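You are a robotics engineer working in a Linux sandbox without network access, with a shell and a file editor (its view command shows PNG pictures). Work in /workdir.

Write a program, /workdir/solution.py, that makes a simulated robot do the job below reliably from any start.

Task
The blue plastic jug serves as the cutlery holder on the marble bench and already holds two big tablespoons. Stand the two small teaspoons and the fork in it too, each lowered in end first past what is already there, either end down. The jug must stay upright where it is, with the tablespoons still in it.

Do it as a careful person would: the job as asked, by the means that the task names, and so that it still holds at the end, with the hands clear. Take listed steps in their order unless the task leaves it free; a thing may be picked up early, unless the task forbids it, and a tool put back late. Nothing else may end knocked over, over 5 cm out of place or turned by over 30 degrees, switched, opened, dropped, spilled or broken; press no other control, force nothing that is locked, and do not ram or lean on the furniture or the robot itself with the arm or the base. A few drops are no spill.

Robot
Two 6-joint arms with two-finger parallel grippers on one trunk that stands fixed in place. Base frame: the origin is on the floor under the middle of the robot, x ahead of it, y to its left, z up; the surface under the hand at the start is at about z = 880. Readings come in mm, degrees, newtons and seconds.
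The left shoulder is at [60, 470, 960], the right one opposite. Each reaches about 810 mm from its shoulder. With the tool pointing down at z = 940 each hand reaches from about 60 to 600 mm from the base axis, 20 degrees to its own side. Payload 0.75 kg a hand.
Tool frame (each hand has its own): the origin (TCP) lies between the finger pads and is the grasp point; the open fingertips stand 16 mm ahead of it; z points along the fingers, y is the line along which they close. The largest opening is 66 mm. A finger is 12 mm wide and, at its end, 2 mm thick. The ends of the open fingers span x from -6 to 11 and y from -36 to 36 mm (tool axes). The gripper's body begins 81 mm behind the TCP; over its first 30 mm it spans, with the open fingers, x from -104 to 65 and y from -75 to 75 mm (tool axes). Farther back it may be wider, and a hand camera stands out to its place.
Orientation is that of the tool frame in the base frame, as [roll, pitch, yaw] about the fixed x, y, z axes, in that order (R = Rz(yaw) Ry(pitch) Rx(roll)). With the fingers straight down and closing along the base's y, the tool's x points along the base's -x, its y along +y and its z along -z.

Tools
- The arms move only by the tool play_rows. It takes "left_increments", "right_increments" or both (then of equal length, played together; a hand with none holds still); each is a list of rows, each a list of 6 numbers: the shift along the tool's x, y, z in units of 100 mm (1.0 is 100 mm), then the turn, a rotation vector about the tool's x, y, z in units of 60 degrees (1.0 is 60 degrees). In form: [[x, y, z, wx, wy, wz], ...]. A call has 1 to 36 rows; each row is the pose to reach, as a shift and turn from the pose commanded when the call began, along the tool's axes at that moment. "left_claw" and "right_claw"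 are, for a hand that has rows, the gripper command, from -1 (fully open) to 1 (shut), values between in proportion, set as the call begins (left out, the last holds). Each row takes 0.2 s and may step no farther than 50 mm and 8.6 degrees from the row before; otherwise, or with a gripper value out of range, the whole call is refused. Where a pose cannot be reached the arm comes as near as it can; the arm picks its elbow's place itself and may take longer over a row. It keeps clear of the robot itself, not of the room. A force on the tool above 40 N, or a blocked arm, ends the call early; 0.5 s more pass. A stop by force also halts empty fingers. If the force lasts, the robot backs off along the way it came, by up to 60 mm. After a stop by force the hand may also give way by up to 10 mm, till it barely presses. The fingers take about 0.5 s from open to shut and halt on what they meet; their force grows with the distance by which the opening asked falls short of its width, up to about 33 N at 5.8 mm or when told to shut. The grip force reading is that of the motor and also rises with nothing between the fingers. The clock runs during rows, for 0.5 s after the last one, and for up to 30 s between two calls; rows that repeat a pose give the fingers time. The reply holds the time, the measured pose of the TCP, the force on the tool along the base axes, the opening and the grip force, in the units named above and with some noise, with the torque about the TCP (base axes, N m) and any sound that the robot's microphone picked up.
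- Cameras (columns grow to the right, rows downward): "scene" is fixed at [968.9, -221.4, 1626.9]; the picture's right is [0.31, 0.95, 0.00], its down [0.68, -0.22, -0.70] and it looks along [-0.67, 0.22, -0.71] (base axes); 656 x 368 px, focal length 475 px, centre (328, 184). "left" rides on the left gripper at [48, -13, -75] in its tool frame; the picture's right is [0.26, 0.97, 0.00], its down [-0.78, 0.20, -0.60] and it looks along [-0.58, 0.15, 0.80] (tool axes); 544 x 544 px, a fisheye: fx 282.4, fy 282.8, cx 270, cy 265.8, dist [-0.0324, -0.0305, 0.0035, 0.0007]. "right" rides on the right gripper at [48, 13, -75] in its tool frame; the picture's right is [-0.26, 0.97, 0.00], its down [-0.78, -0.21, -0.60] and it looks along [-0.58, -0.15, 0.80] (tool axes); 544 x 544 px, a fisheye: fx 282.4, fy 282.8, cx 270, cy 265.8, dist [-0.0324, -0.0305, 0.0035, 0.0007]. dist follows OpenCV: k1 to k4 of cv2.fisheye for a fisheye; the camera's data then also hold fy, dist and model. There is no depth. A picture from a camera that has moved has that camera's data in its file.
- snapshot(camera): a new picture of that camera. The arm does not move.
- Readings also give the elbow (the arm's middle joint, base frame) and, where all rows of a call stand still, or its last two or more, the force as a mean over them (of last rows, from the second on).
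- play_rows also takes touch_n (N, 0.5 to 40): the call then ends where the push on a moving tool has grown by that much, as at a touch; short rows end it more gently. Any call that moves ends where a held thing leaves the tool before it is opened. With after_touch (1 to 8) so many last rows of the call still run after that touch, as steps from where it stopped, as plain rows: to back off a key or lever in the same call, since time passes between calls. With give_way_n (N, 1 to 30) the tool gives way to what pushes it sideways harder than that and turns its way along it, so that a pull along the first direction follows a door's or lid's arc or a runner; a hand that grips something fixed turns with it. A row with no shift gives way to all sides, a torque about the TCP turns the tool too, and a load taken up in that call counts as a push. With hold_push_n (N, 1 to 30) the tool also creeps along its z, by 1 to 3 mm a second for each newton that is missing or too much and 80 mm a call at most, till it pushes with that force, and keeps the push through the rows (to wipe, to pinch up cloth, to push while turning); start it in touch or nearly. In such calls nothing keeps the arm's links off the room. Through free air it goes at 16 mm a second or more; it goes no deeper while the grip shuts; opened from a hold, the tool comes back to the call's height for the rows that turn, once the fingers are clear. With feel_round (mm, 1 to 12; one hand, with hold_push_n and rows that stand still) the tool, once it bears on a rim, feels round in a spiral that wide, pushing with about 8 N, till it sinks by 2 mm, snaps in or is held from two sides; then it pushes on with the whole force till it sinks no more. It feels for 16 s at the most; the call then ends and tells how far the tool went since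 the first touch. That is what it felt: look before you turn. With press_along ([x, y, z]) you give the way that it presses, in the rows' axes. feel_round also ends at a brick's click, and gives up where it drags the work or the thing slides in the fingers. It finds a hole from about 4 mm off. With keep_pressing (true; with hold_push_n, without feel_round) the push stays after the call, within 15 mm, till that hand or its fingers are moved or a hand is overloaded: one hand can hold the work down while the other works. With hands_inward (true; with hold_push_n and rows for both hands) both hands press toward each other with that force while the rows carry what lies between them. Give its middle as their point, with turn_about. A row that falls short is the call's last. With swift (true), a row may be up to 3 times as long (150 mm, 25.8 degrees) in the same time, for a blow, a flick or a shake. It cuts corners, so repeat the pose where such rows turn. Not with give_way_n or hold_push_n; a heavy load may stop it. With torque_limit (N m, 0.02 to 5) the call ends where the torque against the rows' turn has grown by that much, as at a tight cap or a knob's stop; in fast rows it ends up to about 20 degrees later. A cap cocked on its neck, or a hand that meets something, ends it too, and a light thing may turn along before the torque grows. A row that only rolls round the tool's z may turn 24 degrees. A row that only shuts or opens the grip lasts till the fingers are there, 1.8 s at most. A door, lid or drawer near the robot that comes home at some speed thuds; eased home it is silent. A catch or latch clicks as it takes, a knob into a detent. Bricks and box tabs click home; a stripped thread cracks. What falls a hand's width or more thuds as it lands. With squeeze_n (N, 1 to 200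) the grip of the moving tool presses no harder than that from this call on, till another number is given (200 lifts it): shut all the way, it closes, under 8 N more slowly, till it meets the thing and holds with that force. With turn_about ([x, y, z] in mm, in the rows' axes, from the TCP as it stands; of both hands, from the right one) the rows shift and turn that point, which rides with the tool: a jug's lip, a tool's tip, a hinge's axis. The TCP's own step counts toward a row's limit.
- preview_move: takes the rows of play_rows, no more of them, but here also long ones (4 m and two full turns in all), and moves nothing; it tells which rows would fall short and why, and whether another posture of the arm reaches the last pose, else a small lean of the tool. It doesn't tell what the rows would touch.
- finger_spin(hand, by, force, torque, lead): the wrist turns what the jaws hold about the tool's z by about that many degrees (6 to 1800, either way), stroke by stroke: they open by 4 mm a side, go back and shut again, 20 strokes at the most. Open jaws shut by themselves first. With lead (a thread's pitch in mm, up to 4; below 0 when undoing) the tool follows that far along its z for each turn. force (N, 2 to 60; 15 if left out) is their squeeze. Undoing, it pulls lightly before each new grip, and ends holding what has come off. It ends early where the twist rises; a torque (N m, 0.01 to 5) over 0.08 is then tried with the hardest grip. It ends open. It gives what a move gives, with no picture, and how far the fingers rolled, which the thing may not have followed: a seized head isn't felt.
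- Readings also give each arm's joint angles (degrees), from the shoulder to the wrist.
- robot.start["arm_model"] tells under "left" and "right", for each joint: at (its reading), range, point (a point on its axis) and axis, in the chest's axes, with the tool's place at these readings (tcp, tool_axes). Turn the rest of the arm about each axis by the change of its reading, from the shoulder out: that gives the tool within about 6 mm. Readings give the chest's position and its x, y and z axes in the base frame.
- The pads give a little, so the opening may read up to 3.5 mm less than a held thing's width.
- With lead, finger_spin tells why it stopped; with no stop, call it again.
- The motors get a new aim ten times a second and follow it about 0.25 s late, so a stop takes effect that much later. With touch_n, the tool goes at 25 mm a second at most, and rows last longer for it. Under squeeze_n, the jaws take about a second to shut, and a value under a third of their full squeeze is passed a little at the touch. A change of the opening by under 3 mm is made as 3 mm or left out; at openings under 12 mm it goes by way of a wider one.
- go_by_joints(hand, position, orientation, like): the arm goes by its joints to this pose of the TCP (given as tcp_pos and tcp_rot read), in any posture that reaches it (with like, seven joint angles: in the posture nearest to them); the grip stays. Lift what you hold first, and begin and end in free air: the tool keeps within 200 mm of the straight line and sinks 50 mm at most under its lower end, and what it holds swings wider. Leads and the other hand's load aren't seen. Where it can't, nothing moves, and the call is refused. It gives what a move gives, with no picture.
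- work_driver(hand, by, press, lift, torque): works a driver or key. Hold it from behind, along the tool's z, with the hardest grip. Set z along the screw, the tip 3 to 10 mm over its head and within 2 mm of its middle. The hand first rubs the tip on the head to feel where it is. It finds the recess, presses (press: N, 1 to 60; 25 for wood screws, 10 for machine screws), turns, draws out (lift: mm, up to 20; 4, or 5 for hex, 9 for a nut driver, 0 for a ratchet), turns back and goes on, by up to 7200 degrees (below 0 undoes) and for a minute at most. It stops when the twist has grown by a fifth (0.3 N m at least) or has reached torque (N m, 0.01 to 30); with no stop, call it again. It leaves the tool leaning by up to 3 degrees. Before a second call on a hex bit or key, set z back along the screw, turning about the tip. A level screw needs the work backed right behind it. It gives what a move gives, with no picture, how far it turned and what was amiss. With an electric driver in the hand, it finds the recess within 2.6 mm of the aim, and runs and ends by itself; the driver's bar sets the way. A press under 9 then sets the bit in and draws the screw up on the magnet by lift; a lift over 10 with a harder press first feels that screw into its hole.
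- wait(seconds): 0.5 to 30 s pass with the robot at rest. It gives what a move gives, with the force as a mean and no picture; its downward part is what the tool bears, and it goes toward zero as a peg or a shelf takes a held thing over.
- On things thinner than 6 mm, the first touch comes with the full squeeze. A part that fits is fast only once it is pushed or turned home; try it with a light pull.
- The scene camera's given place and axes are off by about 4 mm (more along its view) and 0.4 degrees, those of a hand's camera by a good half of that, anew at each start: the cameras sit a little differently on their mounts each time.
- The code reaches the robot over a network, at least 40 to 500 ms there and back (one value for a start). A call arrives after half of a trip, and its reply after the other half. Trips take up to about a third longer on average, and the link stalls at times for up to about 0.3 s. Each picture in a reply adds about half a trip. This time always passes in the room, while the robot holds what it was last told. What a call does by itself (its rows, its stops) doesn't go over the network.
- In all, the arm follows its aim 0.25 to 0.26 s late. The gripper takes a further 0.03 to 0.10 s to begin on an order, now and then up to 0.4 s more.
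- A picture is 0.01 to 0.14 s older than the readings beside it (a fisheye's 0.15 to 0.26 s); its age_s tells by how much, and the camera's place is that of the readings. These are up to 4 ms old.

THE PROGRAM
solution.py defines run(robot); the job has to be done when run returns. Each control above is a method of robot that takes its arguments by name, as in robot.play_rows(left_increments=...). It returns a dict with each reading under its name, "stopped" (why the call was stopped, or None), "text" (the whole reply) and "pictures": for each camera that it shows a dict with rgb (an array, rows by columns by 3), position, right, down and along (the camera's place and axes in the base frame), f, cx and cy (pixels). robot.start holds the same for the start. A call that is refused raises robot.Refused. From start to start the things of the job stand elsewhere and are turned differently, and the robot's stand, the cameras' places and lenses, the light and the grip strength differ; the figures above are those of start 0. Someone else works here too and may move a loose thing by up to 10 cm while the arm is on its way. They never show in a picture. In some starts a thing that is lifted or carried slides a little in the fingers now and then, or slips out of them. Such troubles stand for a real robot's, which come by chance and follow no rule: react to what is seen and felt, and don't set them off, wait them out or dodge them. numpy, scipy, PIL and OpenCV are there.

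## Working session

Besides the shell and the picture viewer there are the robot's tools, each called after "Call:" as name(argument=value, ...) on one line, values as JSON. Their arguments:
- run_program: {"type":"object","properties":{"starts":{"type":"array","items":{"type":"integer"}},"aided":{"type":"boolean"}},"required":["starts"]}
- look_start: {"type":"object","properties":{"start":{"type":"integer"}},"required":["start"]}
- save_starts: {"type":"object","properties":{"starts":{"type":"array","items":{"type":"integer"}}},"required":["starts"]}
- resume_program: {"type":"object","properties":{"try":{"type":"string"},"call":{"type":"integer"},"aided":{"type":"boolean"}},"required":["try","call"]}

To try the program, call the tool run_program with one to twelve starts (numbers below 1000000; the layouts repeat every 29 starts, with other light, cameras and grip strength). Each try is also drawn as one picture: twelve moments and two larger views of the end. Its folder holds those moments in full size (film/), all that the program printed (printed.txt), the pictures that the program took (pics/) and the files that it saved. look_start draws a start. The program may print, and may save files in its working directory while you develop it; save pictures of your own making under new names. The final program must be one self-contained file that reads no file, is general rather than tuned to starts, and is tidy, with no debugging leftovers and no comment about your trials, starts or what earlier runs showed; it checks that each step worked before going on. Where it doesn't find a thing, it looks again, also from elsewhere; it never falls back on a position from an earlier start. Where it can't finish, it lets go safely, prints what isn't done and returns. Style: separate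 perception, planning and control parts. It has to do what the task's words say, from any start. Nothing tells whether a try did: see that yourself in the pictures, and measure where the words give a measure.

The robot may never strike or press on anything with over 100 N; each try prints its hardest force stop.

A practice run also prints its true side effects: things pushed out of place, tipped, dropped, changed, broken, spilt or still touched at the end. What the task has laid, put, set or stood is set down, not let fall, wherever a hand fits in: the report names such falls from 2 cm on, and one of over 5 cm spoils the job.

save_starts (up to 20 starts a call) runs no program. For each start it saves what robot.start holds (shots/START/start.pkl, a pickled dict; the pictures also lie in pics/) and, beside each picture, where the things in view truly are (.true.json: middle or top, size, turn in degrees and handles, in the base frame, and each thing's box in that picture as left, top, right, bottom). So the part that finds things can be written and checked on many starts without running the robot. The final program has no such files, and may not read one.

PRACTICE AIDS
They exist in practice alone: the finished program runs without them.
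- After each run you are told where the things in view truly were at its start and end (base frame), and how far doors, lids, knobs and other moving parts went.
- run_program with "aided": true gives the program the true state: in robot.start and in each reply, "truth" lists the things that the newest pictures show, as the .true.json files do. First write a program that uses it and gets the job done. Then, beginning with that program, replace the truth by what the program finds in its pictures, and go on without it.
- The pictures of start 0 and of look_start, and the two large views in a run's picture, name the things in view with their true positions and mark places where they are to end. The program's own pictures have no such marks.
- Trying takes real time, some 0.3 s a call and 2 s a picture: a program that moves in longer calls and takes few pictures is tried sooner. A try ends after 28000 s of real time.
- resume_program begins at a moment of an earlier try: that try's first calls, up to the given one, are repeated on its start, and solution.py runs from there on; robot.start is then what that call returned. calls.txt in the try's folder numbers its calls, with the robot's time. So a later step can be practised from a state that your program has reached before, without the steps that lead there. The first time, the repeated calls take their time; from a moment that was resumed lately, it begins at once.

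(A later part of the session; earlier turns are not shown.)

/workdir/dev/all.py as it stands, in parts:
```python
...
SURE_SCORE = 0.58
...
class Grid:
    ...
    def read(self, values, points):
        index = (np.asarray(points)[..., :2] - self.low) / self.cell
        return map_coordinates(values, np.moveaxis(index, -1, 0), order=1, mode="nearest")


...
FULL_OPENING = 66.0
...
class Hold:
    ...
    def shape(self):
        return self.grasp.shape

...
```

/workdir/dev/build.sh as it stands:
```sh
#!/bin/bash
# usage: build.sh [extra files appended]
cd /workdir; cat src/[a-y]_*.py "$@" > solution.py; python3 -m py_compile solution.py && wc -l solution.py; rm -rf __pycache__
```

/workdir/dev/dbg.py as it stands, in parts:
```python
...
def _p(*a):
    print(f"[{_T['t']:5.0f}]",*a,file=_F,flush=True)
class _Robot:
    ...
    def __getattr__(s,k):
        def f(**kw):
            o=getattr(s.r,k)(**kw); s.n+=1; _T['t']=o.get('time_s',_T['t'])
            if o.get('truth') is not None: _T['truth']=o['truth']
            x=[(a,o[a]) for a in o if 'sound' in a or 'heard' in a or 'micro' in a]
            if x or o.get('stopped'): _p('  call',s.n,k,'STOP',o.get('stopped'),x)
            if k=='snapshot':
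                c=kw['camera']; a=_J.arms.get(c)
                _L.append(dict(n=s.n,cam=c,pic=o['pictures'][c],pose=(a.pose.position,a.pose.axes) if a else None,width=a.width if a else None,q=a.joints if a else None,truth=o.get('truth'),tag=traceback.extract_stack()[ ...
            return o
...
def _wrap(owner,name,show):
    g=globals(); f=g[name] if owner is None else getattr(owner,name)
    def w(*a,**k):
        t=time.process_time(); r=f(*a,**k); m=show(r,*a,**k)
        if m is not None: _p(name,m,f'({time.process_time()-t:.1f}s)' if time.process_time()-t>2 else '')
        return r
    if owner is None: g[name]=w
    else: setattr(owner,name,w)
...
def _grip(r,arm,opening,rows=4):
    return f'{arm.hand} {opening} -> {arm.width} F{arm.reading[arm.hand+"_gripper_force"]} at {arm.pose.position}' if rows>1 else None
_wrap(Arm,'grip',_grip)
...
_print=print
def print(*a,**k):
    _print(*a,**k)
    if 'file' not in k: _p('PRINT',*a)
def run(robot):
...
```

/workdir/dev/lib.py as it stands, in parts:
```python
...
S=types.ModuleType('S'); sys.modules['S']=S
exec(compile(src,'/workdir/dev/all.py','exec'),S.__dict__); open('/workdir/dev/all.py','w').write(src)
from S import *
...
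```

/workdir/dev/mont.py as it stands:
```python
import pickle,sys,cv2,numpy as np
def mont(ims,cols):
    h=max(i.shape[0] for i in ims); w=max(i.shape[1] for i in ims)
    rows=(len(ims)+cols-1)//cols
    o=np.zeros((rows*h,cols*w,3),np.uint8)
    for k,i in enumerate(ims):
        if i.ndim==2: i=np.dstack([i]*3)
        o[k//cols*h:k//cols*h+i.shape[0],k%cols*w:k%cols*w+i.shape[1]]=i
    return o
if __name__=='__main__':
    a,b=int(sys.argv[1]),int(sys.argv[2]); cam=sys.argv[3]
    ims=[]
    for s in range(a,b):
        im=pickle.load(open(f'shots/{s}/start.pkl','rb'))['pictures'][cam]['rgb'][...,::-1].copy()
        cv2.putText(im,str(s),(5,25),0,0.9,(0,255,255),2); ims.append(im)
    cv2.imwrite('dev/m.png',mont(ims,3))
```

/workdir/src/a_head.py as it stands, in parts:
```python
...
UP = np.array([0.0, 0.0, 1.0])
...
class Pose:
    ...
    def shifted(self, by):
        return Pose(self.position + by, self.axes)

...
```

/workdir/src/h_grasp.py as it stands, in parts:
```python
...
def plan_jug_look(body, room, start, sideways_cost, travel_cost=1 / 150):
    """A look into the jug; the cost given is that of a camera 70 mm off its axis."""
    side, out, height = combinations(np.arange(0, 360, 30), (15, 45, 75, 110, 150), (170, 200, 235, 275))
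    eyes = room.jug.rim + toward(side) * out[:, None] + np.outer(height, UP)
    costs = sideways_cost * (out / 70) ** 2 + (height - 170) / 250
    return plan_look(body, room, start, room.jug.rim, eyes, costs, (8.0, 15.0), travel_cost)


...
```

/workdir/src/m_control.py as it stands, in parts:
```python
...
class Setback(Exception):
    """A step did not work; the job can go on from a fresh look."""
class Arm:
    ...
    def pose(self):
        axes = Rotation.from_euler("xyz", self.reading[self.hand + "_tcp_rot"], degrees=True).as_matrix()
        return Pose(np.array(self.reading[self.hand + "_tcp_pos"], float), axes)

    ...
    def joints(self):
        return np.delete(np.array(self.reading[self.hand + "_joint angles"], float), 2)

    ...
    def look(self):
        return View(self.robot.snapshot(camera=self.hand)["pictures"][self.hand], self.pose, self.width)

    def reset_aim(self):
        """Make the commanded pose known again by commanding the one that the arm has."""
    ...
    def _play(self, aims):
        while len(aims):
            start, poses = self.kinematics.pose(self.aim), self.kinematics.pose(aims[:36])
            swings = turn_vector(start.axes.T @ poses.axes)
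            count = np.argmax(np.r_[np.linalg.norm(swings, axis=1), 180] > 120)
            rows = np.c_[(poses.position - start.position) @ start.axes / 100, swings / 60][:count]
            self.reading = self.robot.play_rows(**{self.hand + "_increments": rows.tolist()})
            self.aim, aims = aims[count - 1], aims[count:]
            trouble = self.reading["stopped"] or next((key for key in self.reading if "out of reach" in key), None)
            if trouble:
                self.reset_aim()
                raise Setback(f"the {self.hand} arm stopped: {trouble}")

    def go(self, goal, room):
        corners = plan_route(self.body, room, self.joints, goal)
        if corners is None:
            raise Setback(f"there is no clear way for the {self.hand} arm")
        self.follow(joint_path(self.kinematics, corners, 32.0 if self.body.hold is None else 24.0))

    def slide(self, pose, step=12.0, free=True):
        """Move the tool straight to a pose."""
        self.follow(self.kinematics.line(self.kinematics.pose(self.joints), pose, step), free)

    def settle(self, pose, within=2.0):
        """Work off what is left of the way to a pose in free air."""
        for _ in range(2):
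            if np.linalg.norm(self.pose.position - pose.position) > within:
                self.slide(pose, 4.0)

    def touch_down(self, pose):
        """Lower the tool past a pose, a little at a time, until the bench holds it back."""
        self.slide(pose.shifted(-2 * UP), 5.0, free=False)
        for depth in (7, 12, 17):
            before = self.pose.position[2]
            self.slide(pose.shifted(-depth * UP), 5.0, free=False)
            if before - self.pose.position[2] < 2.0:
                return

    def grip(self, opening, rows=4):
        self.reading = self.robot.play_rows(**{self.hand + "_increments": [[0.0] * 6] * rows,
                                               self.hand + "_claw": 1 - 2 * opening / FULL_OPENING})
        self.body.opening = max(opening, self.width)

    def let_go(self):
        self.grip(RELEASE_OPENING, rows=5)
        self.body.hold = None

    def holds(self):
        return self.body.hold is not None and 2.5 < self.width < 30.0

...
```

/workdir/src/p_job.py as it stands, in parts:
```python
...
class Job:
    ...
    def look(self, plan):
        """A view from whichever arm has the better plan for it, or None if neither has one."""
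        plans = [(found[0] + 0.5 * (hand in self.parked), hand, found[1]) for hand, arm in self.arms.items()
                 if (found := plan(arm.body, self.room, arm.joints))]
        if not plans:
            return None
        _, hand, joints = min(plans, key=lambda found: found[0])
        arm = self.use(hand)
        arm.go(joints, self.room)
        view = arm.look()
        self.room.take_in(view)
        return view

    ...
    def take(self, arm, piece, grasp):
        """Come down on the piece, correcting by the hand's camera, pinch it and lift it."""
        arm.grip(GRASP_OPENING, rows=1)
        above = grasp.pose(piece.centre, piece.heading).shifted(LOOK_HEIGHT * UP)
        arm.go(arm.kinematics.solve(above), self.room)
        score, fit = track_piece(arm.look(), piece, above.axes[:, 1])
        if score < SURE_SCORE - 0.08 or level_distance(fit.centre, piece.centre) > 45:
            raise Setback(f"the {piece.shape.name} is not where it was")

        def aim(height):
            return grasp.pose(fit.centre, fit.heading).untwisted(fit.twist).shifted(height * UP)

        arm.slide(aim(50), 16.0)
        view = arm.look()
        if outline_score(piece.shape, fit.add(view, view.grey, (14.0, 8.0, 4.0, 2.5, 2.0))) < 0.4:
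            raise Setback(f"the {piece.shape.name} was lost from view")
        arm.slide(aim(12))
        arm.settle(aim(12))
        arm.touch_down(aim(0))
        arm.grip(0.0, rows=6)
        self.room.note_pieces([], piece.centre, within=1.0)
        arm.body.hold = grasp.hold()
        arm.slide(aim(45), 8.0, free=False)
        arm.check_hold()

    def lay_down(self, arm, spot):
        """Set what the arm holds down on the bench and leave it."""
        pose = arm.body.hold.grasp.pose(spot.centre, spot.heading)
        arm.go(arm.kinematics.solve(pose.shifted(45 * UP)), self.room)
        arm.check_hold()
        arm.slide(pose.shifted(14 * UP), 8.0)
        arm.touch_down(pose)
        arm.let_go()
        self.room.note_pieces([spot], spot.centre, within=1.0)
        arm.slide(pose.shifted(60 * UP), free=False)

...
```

Call:
run_program(starts=[5], aided=true)

```text
start 5: the program ran to its end; ended at 388 s after 186 calls; force stops 5, the hardest at 62 N; side effects: none; picture: runs/011_start5/film.png
truly, at the start (base frame, mm): teaspoon middle [337.0, 351.0, 883.0], turned -167.0 degrees; jug top [302.0, 122.0, 884.0], turned -35.0 degrees; teaspoon middle [464.0, 421.0, 883.0], turned -75.0 degrees; fork middle [402.0, -221.0, 884.0], turned -177.0 degrees; tablespoon middle [337.0, 101.0, 971.0], turned -45.0 degrees; measuring jug middle [322.0, 108.0, 945.0], turned -35.0 degrees; tablespoon middle [331.0, 116.0, 964.0], turned -114.0 degrees; dough ball middle [620.0, 325.0, 909.0], turned 90.0 degrees; dough ball middle [620.0, 400.0, 909.0], turned 90.0 degrees; coffee cup middle [590.0, 232.0, 906.0], turned 90.0 degrees; dough board middle [620.0, 400.0, 886.0], turned -90.0 degrees; dough ball middle [620.0, 475.0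, 909.0], turned 90.0 degrees; tea glass middle [590.0, 52.0, 924.0], turned 90.0 degrees; arak glass middle [590.0, 132.0, 921.0], turned 90.0 degrees; clay dish middle [610.0, -86.0, 899.0], turned 90.0 degrees; garlic clove middle [551.0, 647.0, 886.0], turned 154.0 degrees
truly, at the end (base frame, mm): teaspoon middle [337.0, 351.0, 883.0], turned -167.0 degrees; jug top [298.0, 116.0, 884.0], turned -31.0 degrees; teaspoon middle [467.0, 423.0, 883.0], turned -80.0 degrees; fork middle [297.0, 161.0, 979.0], turned -170.0 degrees; pomegranate half middle [573.0, -515.0, 916.0], turned 90.0 degrees; lemon half middle [573.0, -420.0, 911.0], turned 90.0 degrees; orange half middle [573.0, -325.0, 915.0], turned 90.0 degrees; tablespoon middle [327.0, 111.0, 964.0], turned -111.0 degrees; measuring jug middle [320.0, 103.0, 945.0], turned -31.0 degrees; dough ball middle [620.0, 475.0, 909.0], turned 90.0 degrees; garlic clove middle [551.0, 647.0, 886.0], turned 154.0 degrees; dough ball middle [620.0, 400.0, 909.0], turned 90.0 degrees; fruit board middle [620.0, -420.0, 888.0], turned -90.0 degrees; tablespoon middle [334.0, 96.0, 971.0], turned -23.0 degrees; dough cloth middle [369.0, 792.0, 883.0], its own corners [[278.0, 871.0, 881.0], [278.0, 864.0, 883.0], [283.0, 864.0, 884.0], [289.0, 868.0, 886.0]], 27% lying open; dough board middle [620.0, 400.0, 886.0], turned -90.0 degrees
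truly, parts that move: dough press ram slides from 0 (shut) to 86 (open) mm: -0 at the start, -0 to -0 on the way, -0 at the end
Setback: the left arm stopped: stopped in row 4 (left hand): the force on the tool passed its limit at 40 N (the readings are from after the stop); the commanded pose is now the measured one.
Setback: the teaspoon was lost from view.
A teaspoon stands in the jug.
Setback: the left arm stopped: stopped in row 4 (left hand): the force on the tool passed its limit at 40 N (the readings are from after the stop); the commanded pose is now the measured one.
Setback: the left arm stopped: stopped in row 4 (left hand): the force on the tool passed its limit at 42 N (the readings are from after the stop); the commanded pose is now the measured one.
Setback: the teaspoon was lost from view.
A teaspoon stands in the jug.
A fork stands in the jug.
```

```bash
cd /workdir; wc -l src/*; cut -c1-230 runs/011_start5/trace.txt | head -75
```

```text
  163 src/a_head.py
  236 src/b_see.py
   85 src/c_see2.py
  132 src/d_room.py
  146 src/f_arm.py
   88 src/g_route.py
  185 src/h_grasp.py
  127 src/m_control.py
  219 src/p_job.py
 1381 total
[   11] find_pieces #0 f(401,-222,-87)0.71 t(331,354,-78)0.59 f(657,402,-90)0.51 t(609,290,-180)0.42 (5.5s)
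[   20] fit_rim #1 (array([ 294.5,  118.8, 1014.9]), array([-3.1, -3.6,  4.9]), array([-0., -0.,  0.])) 
[   20] set_sectors stems [339, 345, 351] handle [] 
[   23] find_pieces #2 t(462,417,18)0.62 t(334,340,-78)0.60 t(194,435,-90)0.31 f(244,337,87)0.17 (2.1s)
[   23] plan_move left c0.8 from16 lean43.0 spin0.0 roll0.0  
[   32] track_piece #3 0.83 [341.3 355.4 885.9 283.8   2.9   0.2  -0. ] 
[   35] mid #4 0.64 [341.4 354.4 882.8 283.4   3.4   0.3  -0.6]
[   39]   call 19 play_rows STOP stopped in row 4 (left hand): the force on the tool passed its limit at 40 N (the readings are from after the stop); the commanded pose is now the measured one []
[   40] PRINT Setback: the left arm stopped: stopped in row 4 (left hand): the force on the tool passed its limit at 40 N (the readings are from after the stop); the commanded pose is now the measured one.
[   47] find_pieces #5 f(401,-221,-87)0.72 t(331,354,-78)0.54 f(657,384,93)0.42 t(300,133,144)0.36 (5.1s)
[   58] fit_rim #6 (array([ 299. ,  123.4, 1012.1]), array([1.4, 0.9, 2.1]), array([-0.1, -0. , -0. ])) 
[   58] set_sectors stems [345, 351] handle [321.] 
[   62] find_pieces #7 t(464,422,15)0.69 f(424,566,-138)0.40 t(576,364,-87)0.38 f(344,521,-129)0.35 (2.2s)
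[   62] plan_move left c0.7 from16 lean43.0 spin0.0 roll0.0  
[   74] track_piece #8 0.53 [459.8 422.1 881.9  15.7   1.5   0.2   0. ] 
[   76] mid #9 0.36 [459.  422.1 882.9  15.6   1.7   0.3  -0.1]
[   76] PRINT Setback: the teaspoon was lost from view.
[   81] find_pieces #10 f(401,-221,-87)0.71 t(331,354,-78)0.57 f(657,384,93)0.46 t(246,30,87)0.36 (5.0s)
[   92] fit_rim #11 (array([ 298.6,  123.5, 1011.9]), array([1. , 1. , 1.9]), array([-0.1, -0. , -0. ])) 
[   92] set_sectors stems [330, 336, 348] handle [321.] 
[   97] find_pieces #12 t(464,421,15)0.64 t(426,567,51)0.42 f(576,370,-90)0.40 f(344,520,-129)0.36 (2.1s)
[   97] plan_move left c1.1 from16 lean43.0 spin0.0 roll0.0  
[  109] track_piece #13 0.53 [459.7 420.6 881.5  15.7   1.    0.4  -0. ] 
[  111] mid #14 0.42 [459.1 422.8 879.8  15.9   1.7   1.    0.1]
[  116] touch_down err [ 1.3 -0.1  4.3] 
[  117]   call 49 play_rows STOP stopped in row 1 (left hand): the force on the tool passed its limit at 62 N (the readings are from after the stop); the commanded pose is now the measured one []
[  117] grip left 0.0 -> 26.5 F1.2 at [407.7 413.6 896.1] 
[  119]    held check w 26.2 model [457.8 419.9 939.3] tilt-3 true-model [  8.2   1.1 -56.3] (-78.0, 0, [880.0, 887.0])
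[  126] fit_rim #16 (array([ 298.3,  116.7, 1017.1]), array([-0.2, -6.8,  7.1]), array([ 0.5,  0.1, -0. ])) 
[  128]    held check w 26.2 model [ 291.6   84.1 1114.6] tilt84 true-model [  45.4  266.9 -231.6] (-167.0, 0, [880.0, 887.0])
[  134] fit_rim #18 (array([ 302.3,  119.5, 1015.7]), array([ 4. ,  2.9, -1.3]), array([ 0., -0., -0.])) 
[  137]    held check w 26.2 model [292.7  80.8 954.9] tilt83 true-model [ 44.3 270.2 -71.9] (-167.0, 0, [880.0, 887.0])
[  139] grip left 19.0 -> 19.0 F0.0 at [ 293.5   88.2 1007.8] 
[  139] placed [ -5.4 -30.5   9. ] side 260.0 swing [0. 0. 0.] c1.1
[  139] set_sectors stems [330, 336, 348] handle [321.] 
[  142] PRINT A teaspoon stands in the jug.
[  145] find_pieces #20 t(338,340,-78)0.88 t(466,417,15)0.62 t(248,231,-87)0.22 (2.2s)
[  145] plan_move left c1.1 from16 lean43.0 spin0.0 roll0.0  
[  160] track_piece #21 0.86 [340.4 354.4 885.5 283.7   2.5   0.5   0. ] 
[  162] mid #22 0.63 [342.1 354.7 883.3 283.3   3.2  -0.2  -0.6]
[  170]   call 77 play_rows STOP stopped in row 4 (left hand): the force on the tool passed its limit at 40 N (the readings are from after the stop); the commanded pose is now the measured one []
[  171] PRINT Setback: the left arm stopped: stopped in row 4 (left hand): the force on the tool passed its limit at 40 N (the readings are from after the stop); the commanded pose is now the measured one.
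[  177] find_pieces #23 f(401,-222,-87)0.71 t(331,354,-78)0.59 t(464,421,18)0.51 f(657,384,93)0.47 (4.9s)
[  188] fit_rim #24 (array([ 297.2,  122.7, 1011.7]), array([1. , 2.1, 1.7]), array([-0.1, -0. , -0. ])) 
[  188] set_sectors stems [327, 333] handle [324.] 
[  192] find_pieces #25 t(461,420,15)0.68 t(331,344,-78)0.58 t(323,500,-126)0.23 t(194,383,-90)0.22 (2.2s)
[  192] plan_move left c0.8 from16 lean43.0 spin0.0 roll0.0  
[  200] track_piece #26 0.82 [340.7 354.6 886.8 283.9   2.6   0.6   0. ] 
[  203] mid #27 0.68 [342.  354.1 882.3 283.9   3.6   0.5  -0.1]
[  207]   call 92 play_rows STOP stopped in row 4 (left hand): the force on the tool passed its limit at 42 N (the readings are from after the stop); the commanded pose is now the measured one []
[  208] PRINT Setback: the left arm stopped: stopped in row 4 (left hand): the force on the tool passed its limit at 42 N (the readings are from after the stop); the commanded pose is now the measured one.
[  215] find_pieces #28 f(401,-221,-87)0.71 t(331,354,-78)0.58 t(464,421,18)0.50 f(657,400,-90)0.47 (4.7s)
[  223] fit_rim #29 (array([ 294. ,  116.8, 1014.9]), array([-2.1, -3.9,  4.9]), array([-0., -0.,  0.])) 
[  223] set_sectors stems [] handle [] 
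[  227] find_pieces #30 t(467,416,12)0.66 f(380,613,27)0.46 t(425,563,51)0.44 f(427,566,-138)0.37 
[  227] plan_move left c0.4 from16 lean43.0 spin0.0 roll0.0  
[  233] track_piece #31 0.52 [460.3 420.9 881.9  12.8   1.3   0.9   0. ] 
[  236] mid #32 0.39 [460.3 424.5 881.2  12.7   2.7   1.2  -0.4]
[  236] PRINT Setback: the teaspoon was lost from view.
[  240] find_pieces #33 f(401,-222,-87)0.70 t(331,354,-78)0.56 t(464,421,15)0.51 f(657,384,93)0.46 (4.8s)
[  249] fit_rim #34 (array([ 293.2,  117.4, 1015. ]), array([-3.2, -3.3,  5. ]), array([ 0., -0.,  0.])) 
[  249] set_sectors stems [327, 333] handle [] 
[  253] find_pieces #35 t(466,416,12)0.74 f(380,612,27)0.47 t(426,564,51)0.46 f(343,516,-129)0.39 (2.2s)
[  253] plan_move left c0.8 from16 lean43.0 spin0.0 roll0.0  
[  260] track_piece #36 0.52 [460.6 421.3 881.9  13.1   1.2   0.6   0. ] 
[  262] mid #37 0.42 [460.1 424.1 882.8  12.9   2.5   0.8  -0.2]
[  267] touch_down err [ 1.9 -0.7  2.2] 
[  268]   call 119 play_rows STOP stopped in row 1 (left hand): the force on the tool passed its limit at 56 N (the readings are from after the stop); the commanded pose is now the measured one []
[  268] grip left 0.0 -> 25.8 F0.1 at [408.  412.5 896.8] 
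[  270]    held check w 25.8 model [459.3 425.1 942.1] tilt-2 true-model [  7.7  -2.1 -59.1] (-80.0, 0, [880.0, 887.0])
[  281] fit_rim #39 (array([ 297.8,  125. , 1006.5]), array([ 4.6,  7.6, -3.5]), array([ 0.4, -0.4,  0. ])) 
[  284]    held check w 25.8 model [ 301.2  161.8 1094.1] tilt71 true-model [  35.8  189.2 -211.1] (-167.0, 0, [880.0, 887.0])
[  291] fit_rim #41 None 
[  296]    held check w 25.5 model [339.1 165.  966. ] tilt85 true-model [ -2.1 186.  -83. ] (-167.0, 0, [880.0, 887.0])
[  298] grip left 19.0 -> 19.0 F1.3 at [ 330.8  158.6 1019.4] 
```

```bash
cd /workdir; cat > dev/show.py <<'EOF'
import pickle,sys,cv2,numpy as np,glob
sys.path.insert(0,'/workdir/dev')
from mont import mont
ims=[]; crop=False
for a in sys.argv[1:]:
    if a=='crop': crop=True; continue
    if '_' in a: name=a; log=pickle.load(open(f'/workdir/runs/{a}/log.pkl','rb')); continue
    l=log[int(a)]; im=l['pic']['rgb'][...,::-1].copy()
    if im.shape[1]>544: im=cv2.resize(im,None,fx=400/656,fy=400/656,interpolation=cv2.INTER_AREA)
    elif crop: im=cv2.resize(im[0:300,122:422],(400,400),interpolation=cv2.INTER_CUBIC)
    else: im=cv2.resize(im,(400,400),interpolation=cv2.INTER_AREA)
    cv2.putText(im,f"{name[4:]} #{a} {l.get('tag','')}",(5,18),0,.5,(0,255,255),1); ims.append(im)
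cv2.imwrite('/workdir/dev/m.png',mont(ims,min(4,len(ims))))
EOF
python3 dev/show.py crop 011_start5 1 29 34 41 8 9 3 4; sed -n '76,200p' runs/011_start5/trace.txt | cut -c1-200
```

```text
[  298] placed [19.9 23.7  9. ] side 50.0 swing [-13.3  -8.8   0. ] c0.8
[  298] set_sectors stems [327, 333] handle [] 
[  300] PRINT A teaspoon stands in the jug.
[  310] find_pieces #43 f(402,-231,-87)0.81 t(546,-287,177)0.23 f(518,-202,45)0.19 f(610,-287,-174)0.19 (2.3s)
[  310] plan_move right c3.7 from100 lean0 spin0 roll0 f(410,-260,-75)0.00 
[  319] track_piece #44 0.72 [ 406.8 -221.1  880.2  273.5    2.9    0.2   -0. ] 
[  322] mid #45 0.67 [ 405.1 -219.6  881.2  274.2    3.5    1.     0.2]
[  326] touch_down err [0.5 0.4 2.7] 
[  328] grip right 0.0 -> 6.8 F33.2 at [ 403.4 -221.2  895.9] 
[  330]    held check w 6.5 model [ 407.8 -222.7  923.9] tilt-4 true-model [-2.8 -1.3  2.1] (-177.0, 1, [922.0, 931.0])
[  331]    held check w 6.5 model [ 409.1 -260.4  926.5] tilt0 true-model [-1.1 -1.6  2.5] (-166.0, 4, [920.0, 939.0])
[  336] touch_down err [ 0.9  0.8 -0.7] 
[  338] grip right 19.0 -> 18.0 F0.1 at [ 414.  -262.5  895.6] 
[  341] find_pieces #48 f(414,-273,-75)0.67 t(598,-284,0)0.31 f(221,-185,87)0.25 t(539,-297,87)0.21 (2.2s)
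[  341] plan_move right c0.6 from36 lean37.0 spin0.0 roll0.0  
[  348] track_piece #49 0.66 [ 419.7 -262.9  878.3  283.7    3.     0.8   -0. ] 
[  351] mid #50 0.65 [ 417.6 -257.9  885.1  284.8    2.4    1.4    0.6]
[  355] touch_down err [ 1.4 -0.1  6. ] 
[  357] grip right 0.0 -> 9.2 F33.6 at [ 401.5 -195.   903.4] 
[  359]    held check w 9.2 model [ 419.3 -260.2  930.5] tilt-3 true-model [-5.3 -1.8 -8.5] (-167.0, 1, [918.0, 926.0])
[  364] fit_rim #52 (array([ 301.9,  111.6, 1003.9]), array([ 8.7, -5.8, -6.1]), array([ 0.2,  0.2, -0. ])) 
[  367]    held check w 9.2 model [ 282.8  127.6 1117. ] tilt79 true-model [ 0.2 -0.6  8. ] (-171.0, 99, [1029.0, 1221.0])
[  373] fit_rim #54 None 
[  377]    held check w 9.2 model [300.8 152.2 973. ] tilt84 true-model [0.2 0.8 7. ] (-171.0, 86, [884.0, 1077.0])
[  379] grip right 19.0 -> 19.4 F0.1 at [ 302.5  144.4 1039.5] 
[  379] placed [-5.4 30.5  9. ] side 100.0 swing [14.9 -5.9  0. ] c0.6
[  379] set_sectors stems [327, 333] handle [] 
[  382] PRINT A fork stands in the jug.
[  388] calls 186
```

View /workdir/dev/m.png

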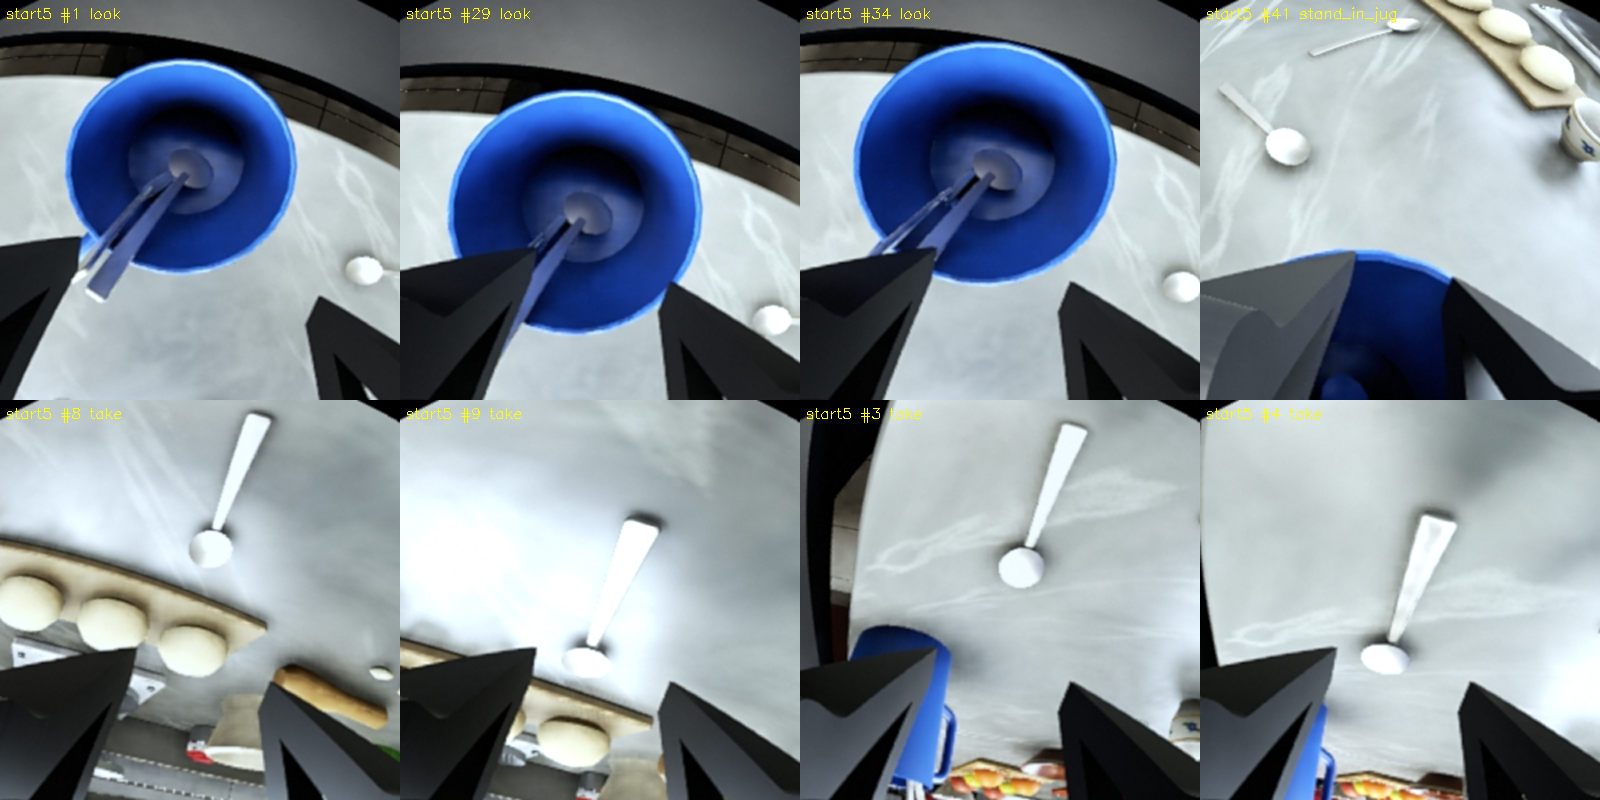

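```bash
cd /workdir; python3 - <<'EOF'
p='/workdir/src/m_control.py'; s=open(p).read()
a=s.index('    def touch_down('); b=s.index('    def let_go(')
s=s[:a]+'''    def touch_down(self, pose):
        """Lower the tool to a pose and past it, a little at a time, until the bench holds it back."""
        self.slide(pose.shifted(8 * UP), 5.0, free=False)
        for height in np.arange(5.5, -12, -2.5):
            before = self.pose.position[2]
            self.slide(pose.shifted(height * UP), 5.0, free=False)
            if before - self.pose.position[2] < 1.0 and self.pose.position[2] > pose.position[2] + height + 1.0:
                return

    def grip(self, opening, rows=4):
        self._send([[0.0] * 6] * rows, **{self.hand + "_claw": 1 - 2 * opening / FULL_OPENING})
        self.body.opening = opening or self.width

'''+s[b:]
a=s.index('            self.reading = self.robot.play_rows(**{self.hand + "_increments": rows.tolist()})'); b=s.index('    def go(self')
s=s[:a]+'''            self.aim, aims = aims[count - 1], aims[count:]
            self._send(rows.tolist())

    def _send(self, rows, **more):
        self.reading = self.robot.play_rows(**{self.hand + "_increments": rows}, **more)
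        trouble = self.reading["stopped"] or next((key for key in self.reading if "out of reach" in key), None)
        if trouble:
            self.reset_aim()
            raise Setback(f"the {self.hand} arm stopped: {trouble}")

'''+s[b:]
s=s.replace("return self.body.hold is not None and 2.5 < self.width < 30.0","return self.body.hold is not None and 2.5 < self.width < 16.0")
open(p,'w').write(s)
p='/workdir/src/p_job.py'; s=open(p).read()
s=s.replace('''        arm.go(joints, self.room)
        view = arm.look()''','''        arm.go(joints, self.room)
        if arm.body.opening < FULL_OPENING:
            arm.grip(FULL_OPENING)
        view = arm.look()''')
s=s.replace("plan(arm.body, self.room, arm.joints)","plan(replace(arm.body, opening=FULL_OPENING), self.room, arm.joints)")
s=s.replace("score < SURE_SCORE - 0.08","score < 0.42").replace("2.5, 2.0))) < 0.4:","2.5, 2.0))) < 0.25:")
s=s.replace('''        arm.slide(aim(12))
        arm.settle(aim(12))''','''        arm.slide(aim(20))
        arm.settle(aim(18))''').replace("        arm.slide(pose.shifted(14 * UP), 8.0)\n","        arm.slide(pose.shifted(18 * UP), 8.0)\n")
open(p,'w').write(s)
p='/workdir/src/h_grasp.py'; s=open(p).read()
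s=s.replace("costs, (8.0, 15.0), travel_cost)","costs, (5.0,), travel_cost)").replace("(170, 200, 235, 275)","(180, 210, 240, 275)").replace("(height - 170) / 250","(height - 180) / 250")
open(p,'w').write(s)
p='/workdir/dev/dbg.py'; s=open(p).read()
s=s.replace("_ch=Arm","""_wrap(Arm,'slide',lambda r,arm,pose,*a,**k:f'e{arm.pose.position-pose.position} z{arm.pose.position[2]} F{arm.reading[arm.hand+"_ft_force"]}' if traceback.extract_stack()[-3].name=='touch_down' else None)
_ch=Arm""")
s=s.replace("at {arm.pose.position}' if rows>1","at {arm.pose.position} {arm.reading[arm.hand+\"_ft_force\"]} q{arm.joints.round()}' if rows>4")
s=s.replace("_p('  call',s.n,k,'STOP',o.get('stopped'),x)","_p('  call',s.n,k,'STOP',str(o.get('stopped'))[:90],x)").replace("_p('PRINT',*a)","_p('PRINT',str(a[0])[:60])").replace("    _print(*a,**k)\n","    _print(*a,**k) if k else _print(str(a[0])[:110])\n")
open(p,'w').write(s)
EOF
dev/build.sh dev/dbg.py
```

```text
1455 solution.py
```

Call:
run_program(starts=[5], aided=true)

```text
start 5: the program ran to its end; ended at 223 s after 123 calls; force stops 0; side effects: none; picture: runs/012_start5/film.png
truly, at the start (base frame, mm): teaspoon middle [337.0, 351.0, 883.0], turned -167.0 degrees; jug top [302.0, 122.0, 884.0], turned -35.0 degrees; teaspoon middle [464.0, 421.0, 883.0], turned -75.0 degrees; fork middle [402.0, -221.0, 884.0], turned -177.0 degrees; tablespoon middle [337.0, 101.0, 971.0], turned -45.0 degrees; measuring jug middle [322.0, 108.0, 945.0], turned -35.0 degrees; tablespoon middle [331.0, 116.0, 964.0], turned -114.0 degrees; dough ball middle [620.0, 325.0, 909.0], turned 90.0 degrees; dough ball middle [620.0, 400.0, 909.0], turned 90.0 degrees; coffee cup middle [590.0, 232.0, 906.0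], turned 90.0 degrees; dough board middle [620.0, 400.0, 886.0], turned -90.0 degrees; dough ball middle [620.0, 475.0, 909.0], turned 90.0 degrees; tea glass middle [590.0, 52.0, 924.0], turned 90.0 degrees; arak glass middle [590.0, 132.0, 921.0], turned 90.0 degrees; clay dish middle [610.0, -86.0, 899.0], turned 90.0 degrees; garlic clove middle [551.0, 647.0, 886.0], turned 154.0 degrees
truly, at the end (base frame, mm): teaspoon middle [300.0, 120.0, 926.0], turned 9.0 degrees; jug top [301.0, 116.0, 884.0], turned -33.0 degrees; teaspoon middle [313.0, 156.0, 945.0], turned 150.0 degrees; fork middle [266.0, 169.0, 975.0], turned -147.0 degrees; pomegranate half middle [573.0, -515.0, 916.0], turned 90.0 degrees; lemon half middle [573.0, -420.0, 911.0], turned 90.0 degrees; orange half middle [573.0, -325.0, 915.0], turned 90.0 degrees; dough ball middle [620.0, 475.0, 909.0], turned 90.0 degrees; garlic clove middle [551.0, 647.0, 886.0], turned 154.0 degrees; tablespoon middle [330.0, 110.0, 964.0], turned -110.0 degrees; measuring jug middle [322.0, 103.0, 945.0], turned -33.0 degrees; dough ball middle [620.0, 400.0, 909.0], turned 90.0 degrees; dough cloth middle [369.0, 792.0, 883.0], its own corners [[278.0, 871.0, 881.0], [278.0, 864.0, 883.0], [283.0, 864.0, 884.0], [289.0, 868.0, 886.0]], 27% lying open; tablespoon middle [337.0, 97.0, 971.0], turned -35.0 degrees; fruit board middle [620.0, -420.0, 888.0], turned -90.0 degrees; dough board middle [620.0, 400.0, 886.0], turned -90.0 degrees
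A teaspoon stands in the jug.
A teaspoon stands in the jug.
A fork stands in the jug.
```

```bash
cd /workdir; cut -c1-200 runs/012_start5/trace.txt | head -90
```

```text
[   11] find_pieces #0 f(401,-222,-87)0.71 t(331,354,-78)0.59 f(657,402,-90)0.51 t(609,290,-180)0.42 (5.2s)
[   20] fit_rim #1 (array([ 294.5,  119.1, 1013.6]), array([-3. , -3.4,  3.6]), array([0., 0., 0.])) 
[   20] set_sectors stems [336, 342, 348] handle [336.] 
[   23] find_pieces #2 t(463,417,15)0.64 t(334,340,-78)0.61 t(194,435,-90)0.31 t(194,345,90)0.21 (2.0s)
[   23] plan_move left c0.8 from16 lean43.0 spin0.0 roll0.0  
[   33] track_piece #3 0.81 [340.5 353.9 885.7 283.8   2.5   0.6  -0. ] 
[   35] mid #4 0.65 [341.9 354.2 882.5 283.4   3.5   0.3  -0.5]
[   39] slide e[-0.  -1.5  0.8] z903.1 F[2.2, 2.1, 7.9] 
[   40] slide e[ 0.3 -1.   0.3] z900.1 F[1.4, -0.1, 7.8] 
[   41] slide e[ 0.8 -0.6  2.4] z899.7 F[-4.1, 0.8, 15.6] 
[   41] touch_down err [ 0.8 -0.6  5.4] 
[   43] grip left 0.0 -> 10.2 F32.5 at [332.3 408.6 899.8] [1.0, 1.4, 11.2] q[ -19.   -1.  140.   56.   62. -132.] 
[   45]    held check w 10.2 model [340.9 356.2 928.7] tilt-3 true-model [-5.9 -5.2 -6.7] (-169.0, 1, [917.0, 927.0])
[   55] fit_rim #6 (array([ 298.2,  116.5, 1016.9]), array([ 3.6, -2.5,  6.9]), array([ 0.6, -0.1,  0. ])) 
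[   58]    held check w 10.2 model [ 290.5   79.8 1100. ] tilt84 true-model [  1.5  -3.8 -10. ] (-11.0, 85, [1028.0, 1153.0])
[   62] fit_rim #8 None 
[   64]    held check w 10.2 model [291.3  79.8 957.4] tilt84 true-model [-0.3 -1.8 -9.4] (-12.0, 85, [886.0, 1010.0])
[   66] grip left 19.0 -> 19.0 F0.1 at [ 292.5   87.5 1010.4] [-0.2, 2.4, 4.3] q[ 45.   3. 105.  42.  54. 104.] 
[   66] placed [ -5.4 -30.5   9. ] side 260.0 swing [0. 0. 0.] c0.8
[   66] set_sectors stems [336, 342, 348] handle [336.] 
[   69] PRINT A teaspoon stands in the jug.
[   75] find_pieces #10 t(471,417,15)0.85 f(581,422,87)0.34 t(516,388,42)0.32 f(477,391,48)0.17 (2.4s)
[   75] plan_move left c1.0 from16 lean43.0 spin0.0 roll0.0  
[   87] track_piece #11 0.52 [460.5 420.9 882.3  15.7   1.1   0.1   0. ] 
[   90] mid #12 0.42 [460.  422.3 880.2  15.6   1.5   0.8  -0.1]
[   93] slide e[-0.3 -0.4 -1.1] z898.9 F[0.4, -2.3, 5.4] 
[   94] slide e[-0.2 -0.7 -0.3] z897.2 F[-0.2, -2.7, 5.1] 
[   95] slide e[ 0.  -0.4  1.5] z896.5 F[-0.8, -1.7, 9.4] 
[   95] touch_down err [ 0.  -0.4  4.5] 
[   97] grip left 0.0 -> 10.2 F32.9 at [407.2 409.4 896.3] [-1.3, 2.0, 7.8] q[ 24.  -5. 143. -80.  25. 110.] 
[   99]    held check w 10.2 model [457.6 419.2 923.8] tilt-0 true-model [ 7.4 -2.2  1.2] (-75.0, 1, [921.0, 929.0])
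[  110] fit_rim #14 (array([ 295.6,  125.3, 1007.5]), array([ 1.1,  6.2, -2.5]), array([ 0.4, -0.3,  0. ])) 
[  113]    held check w 9.9 model [ 305.4  172.5 1090.2] tilt70 true-model [ 3.6 -0.5 -0.2] (150.0, 82, [1027.0, 1153.0])
[  117] fit_rim #16 (array([ 296.8,  124.8, 1009.9]), array([ 1.2, -0.5,  2.4]), array([ 0.,  0., -0.])) 
[  118]    held check w 9.9 model [315.  157.  950.1] tilt84 true-model [5.  1.  1.9] (149.0, 88, [890.0, 1015.0])
[  121] grip left 19.0 -> 19.0 F0.0 at [ 310.9  149.9 1003.7] [-2.5, 7.6, -2.4] q[ 67.  24.  76. -33. 104. -54.] 
[  121] placed [15.5 26.8  9. ] side 60.0 swing [-13.3  -8.9   0. ] c1.0
[  121] set_sectors stems [336, 342, 348] handle [336.] 
[  123] PRINT A teaspoon stands in the jug.
[  132] find_pieces #18 f(402,-231,-87)0.86 f(518,-202,45)0.23 t(546,-287,-180)0.23 f(398,-125,93)0.17 (2.3s)
[  132] plan_move right c4.5 from100 lean0 spin0 roll0 f(350,-380,-90)0.00 
[  141] track_piece #19 0.75 [ 406.9 -223.5  879.8  273.4    2.     0.3   -0. ] 
[  144] mid #20 0.69 [ 404.5 -220.9  880.5  274.7    2.7    1.3    0.6]
[  147] slide e[ 0.1 -1.  -0.6] z899.9 F[2.5, 2.6, 6.3] 
[  148] slide e[ 0.1 -0.8 -0.4] z897.6 F[4.3, 1.3, 6.0] 
[  149] slide e[-0.7 -0.3  0.2] z895.7 F[0.3, -1.3, 7.0] 
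[  150] slide e[-0.  -0.3  2.8] z895.8 F[3.0, 5.5, 15.3] 
[  150] touch_down err [-0.  -0.3  3.3] 
[  152] grip right 0.0 -> 6.5 F33.3 at [ 405.  -225.1  895.8] [-2.1, -0.9, 11.3] q[ 36.  19.  96.  -3.  65. 124.] 
[  154]    held check w 6.5 model [ 405.7 -222.3  923.3] tilt-3 true-model [-2.7  1.3  2.7] (-177.0, 0, [922.0, 930.0])
[  158]    held check w 6.5 model [ 349.4 -380.6  927.7] tilt0 true-model [-1.4  2.6  2.3] (179.0, 3, [921.0, 938.0])
[  161] slide e[ 0.3 -0.9  1. ] z905.0 F[2.7, -0.2, 6.0] 
[  162] slide e[ 0.2 -0.6  0.3] z901.8 F[2.5, 0.0, 6.3] 
[  163] slide e[-0.4 -0.1  0.8] z899.8 F[1.6, 1.9, 5.9] 
[  164] slide e[ 0.  -0.3  0.9] z897.4 F[2.3, 1.7, 7.1] 
[  165] slide e[ 0.3 -0.4  1.8] z895.8 F[2.4, 1.6, 12.5] 
[  166] slide e[ 0.9 -0.2  3.8] z895.3 F[1.2, -0.2, 20.1] 
[  166] touch_down err [ 0.9 -0.2 -0.7] 
[  168] grip right 19.0 -> 18.0 F0.0 at [ 353.6 -383.7  895.8] [-3.2, -1.2, 9.6] q[ 16.  -1. 125.   0.  55. 106.] 
[  173] find_pieces #23 f(350,-387,-93)0.92 f(538,-428,93)0.42 f(250,-374,87)0.16 (2.6s)
[  173] plan_move right c1.0 from36 lean37.0 spin0.0 roll0.0  
[  181] track_piece #24 0.82 [ 360.7 -376.4  882.5  268.7    3.7    0.1   -0. ] 
[  183] mid #25 0.71 [ 360.2 -378.   884.7  270.1    2.5    0.9    1. ]
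[  187] slide e[1.  0.  0.2] z905.3 F[2.9, 3.6, 6.3] 
[  188] slide e[0.  0.4 0.7] z903.3 F[6.6, 4.6, 10.7] 
[  189] slide e[0.1 0.4 3.1] z903.2 F[2.4, 5.9, 13.8] 
[  189] touch_down err [0.1 0.4 6.1] 
[  191] grip right 0.0 -> 9.2 F32.4 at [ 362.8 -313.2  903.2] [4.4, 3.9, 11.1] q[ 44.  21. 102. -28.  87. 144.] 
[  193]    held check w 9.2 model [ 357.5 -378.6  926.3] tilt-3 true-model [-9.5 -0.4 -8.3] (176.0, 2, [914.0, 922.0])
[  198] fit_rim #27 (array([ 300.7,  120.1, 1002.9]), array([ 6.2,  1. , -7.1]), array([ 0.9,  0.6, -0. ])) 
[  202]    held check w 9.2 model [ 262.   126.4 1106.3] tilt76 true-model [-5.   8.6 15.7] (-158.0, 108, [1030.0, 1215.0])
[  209] fit_rim #29 None 
[  213]    held check w 9.2 model [268.9 147.5 975.9] tilt84 true-model [-6.9 16.5 14.1] (-155.0, 103, [896.0, 1085.0])
[  214] grip right 19.0 -> 19.0 F0.0 at [ 270.4  138.2 1041.9] [15.4, 27.5, 5.5] q[ 60.  42.  42.  39.  68. 119.] 
[  214] placed [-23.7  19.9   9. ] side 140.0 swing [14.9 -5.9  0. ] c1.0
[  214] set_sectors stems [336, 342, 348] handle [336.] 
[  217] PRINT A fork stands in the jug.
[  223] calls 123
```

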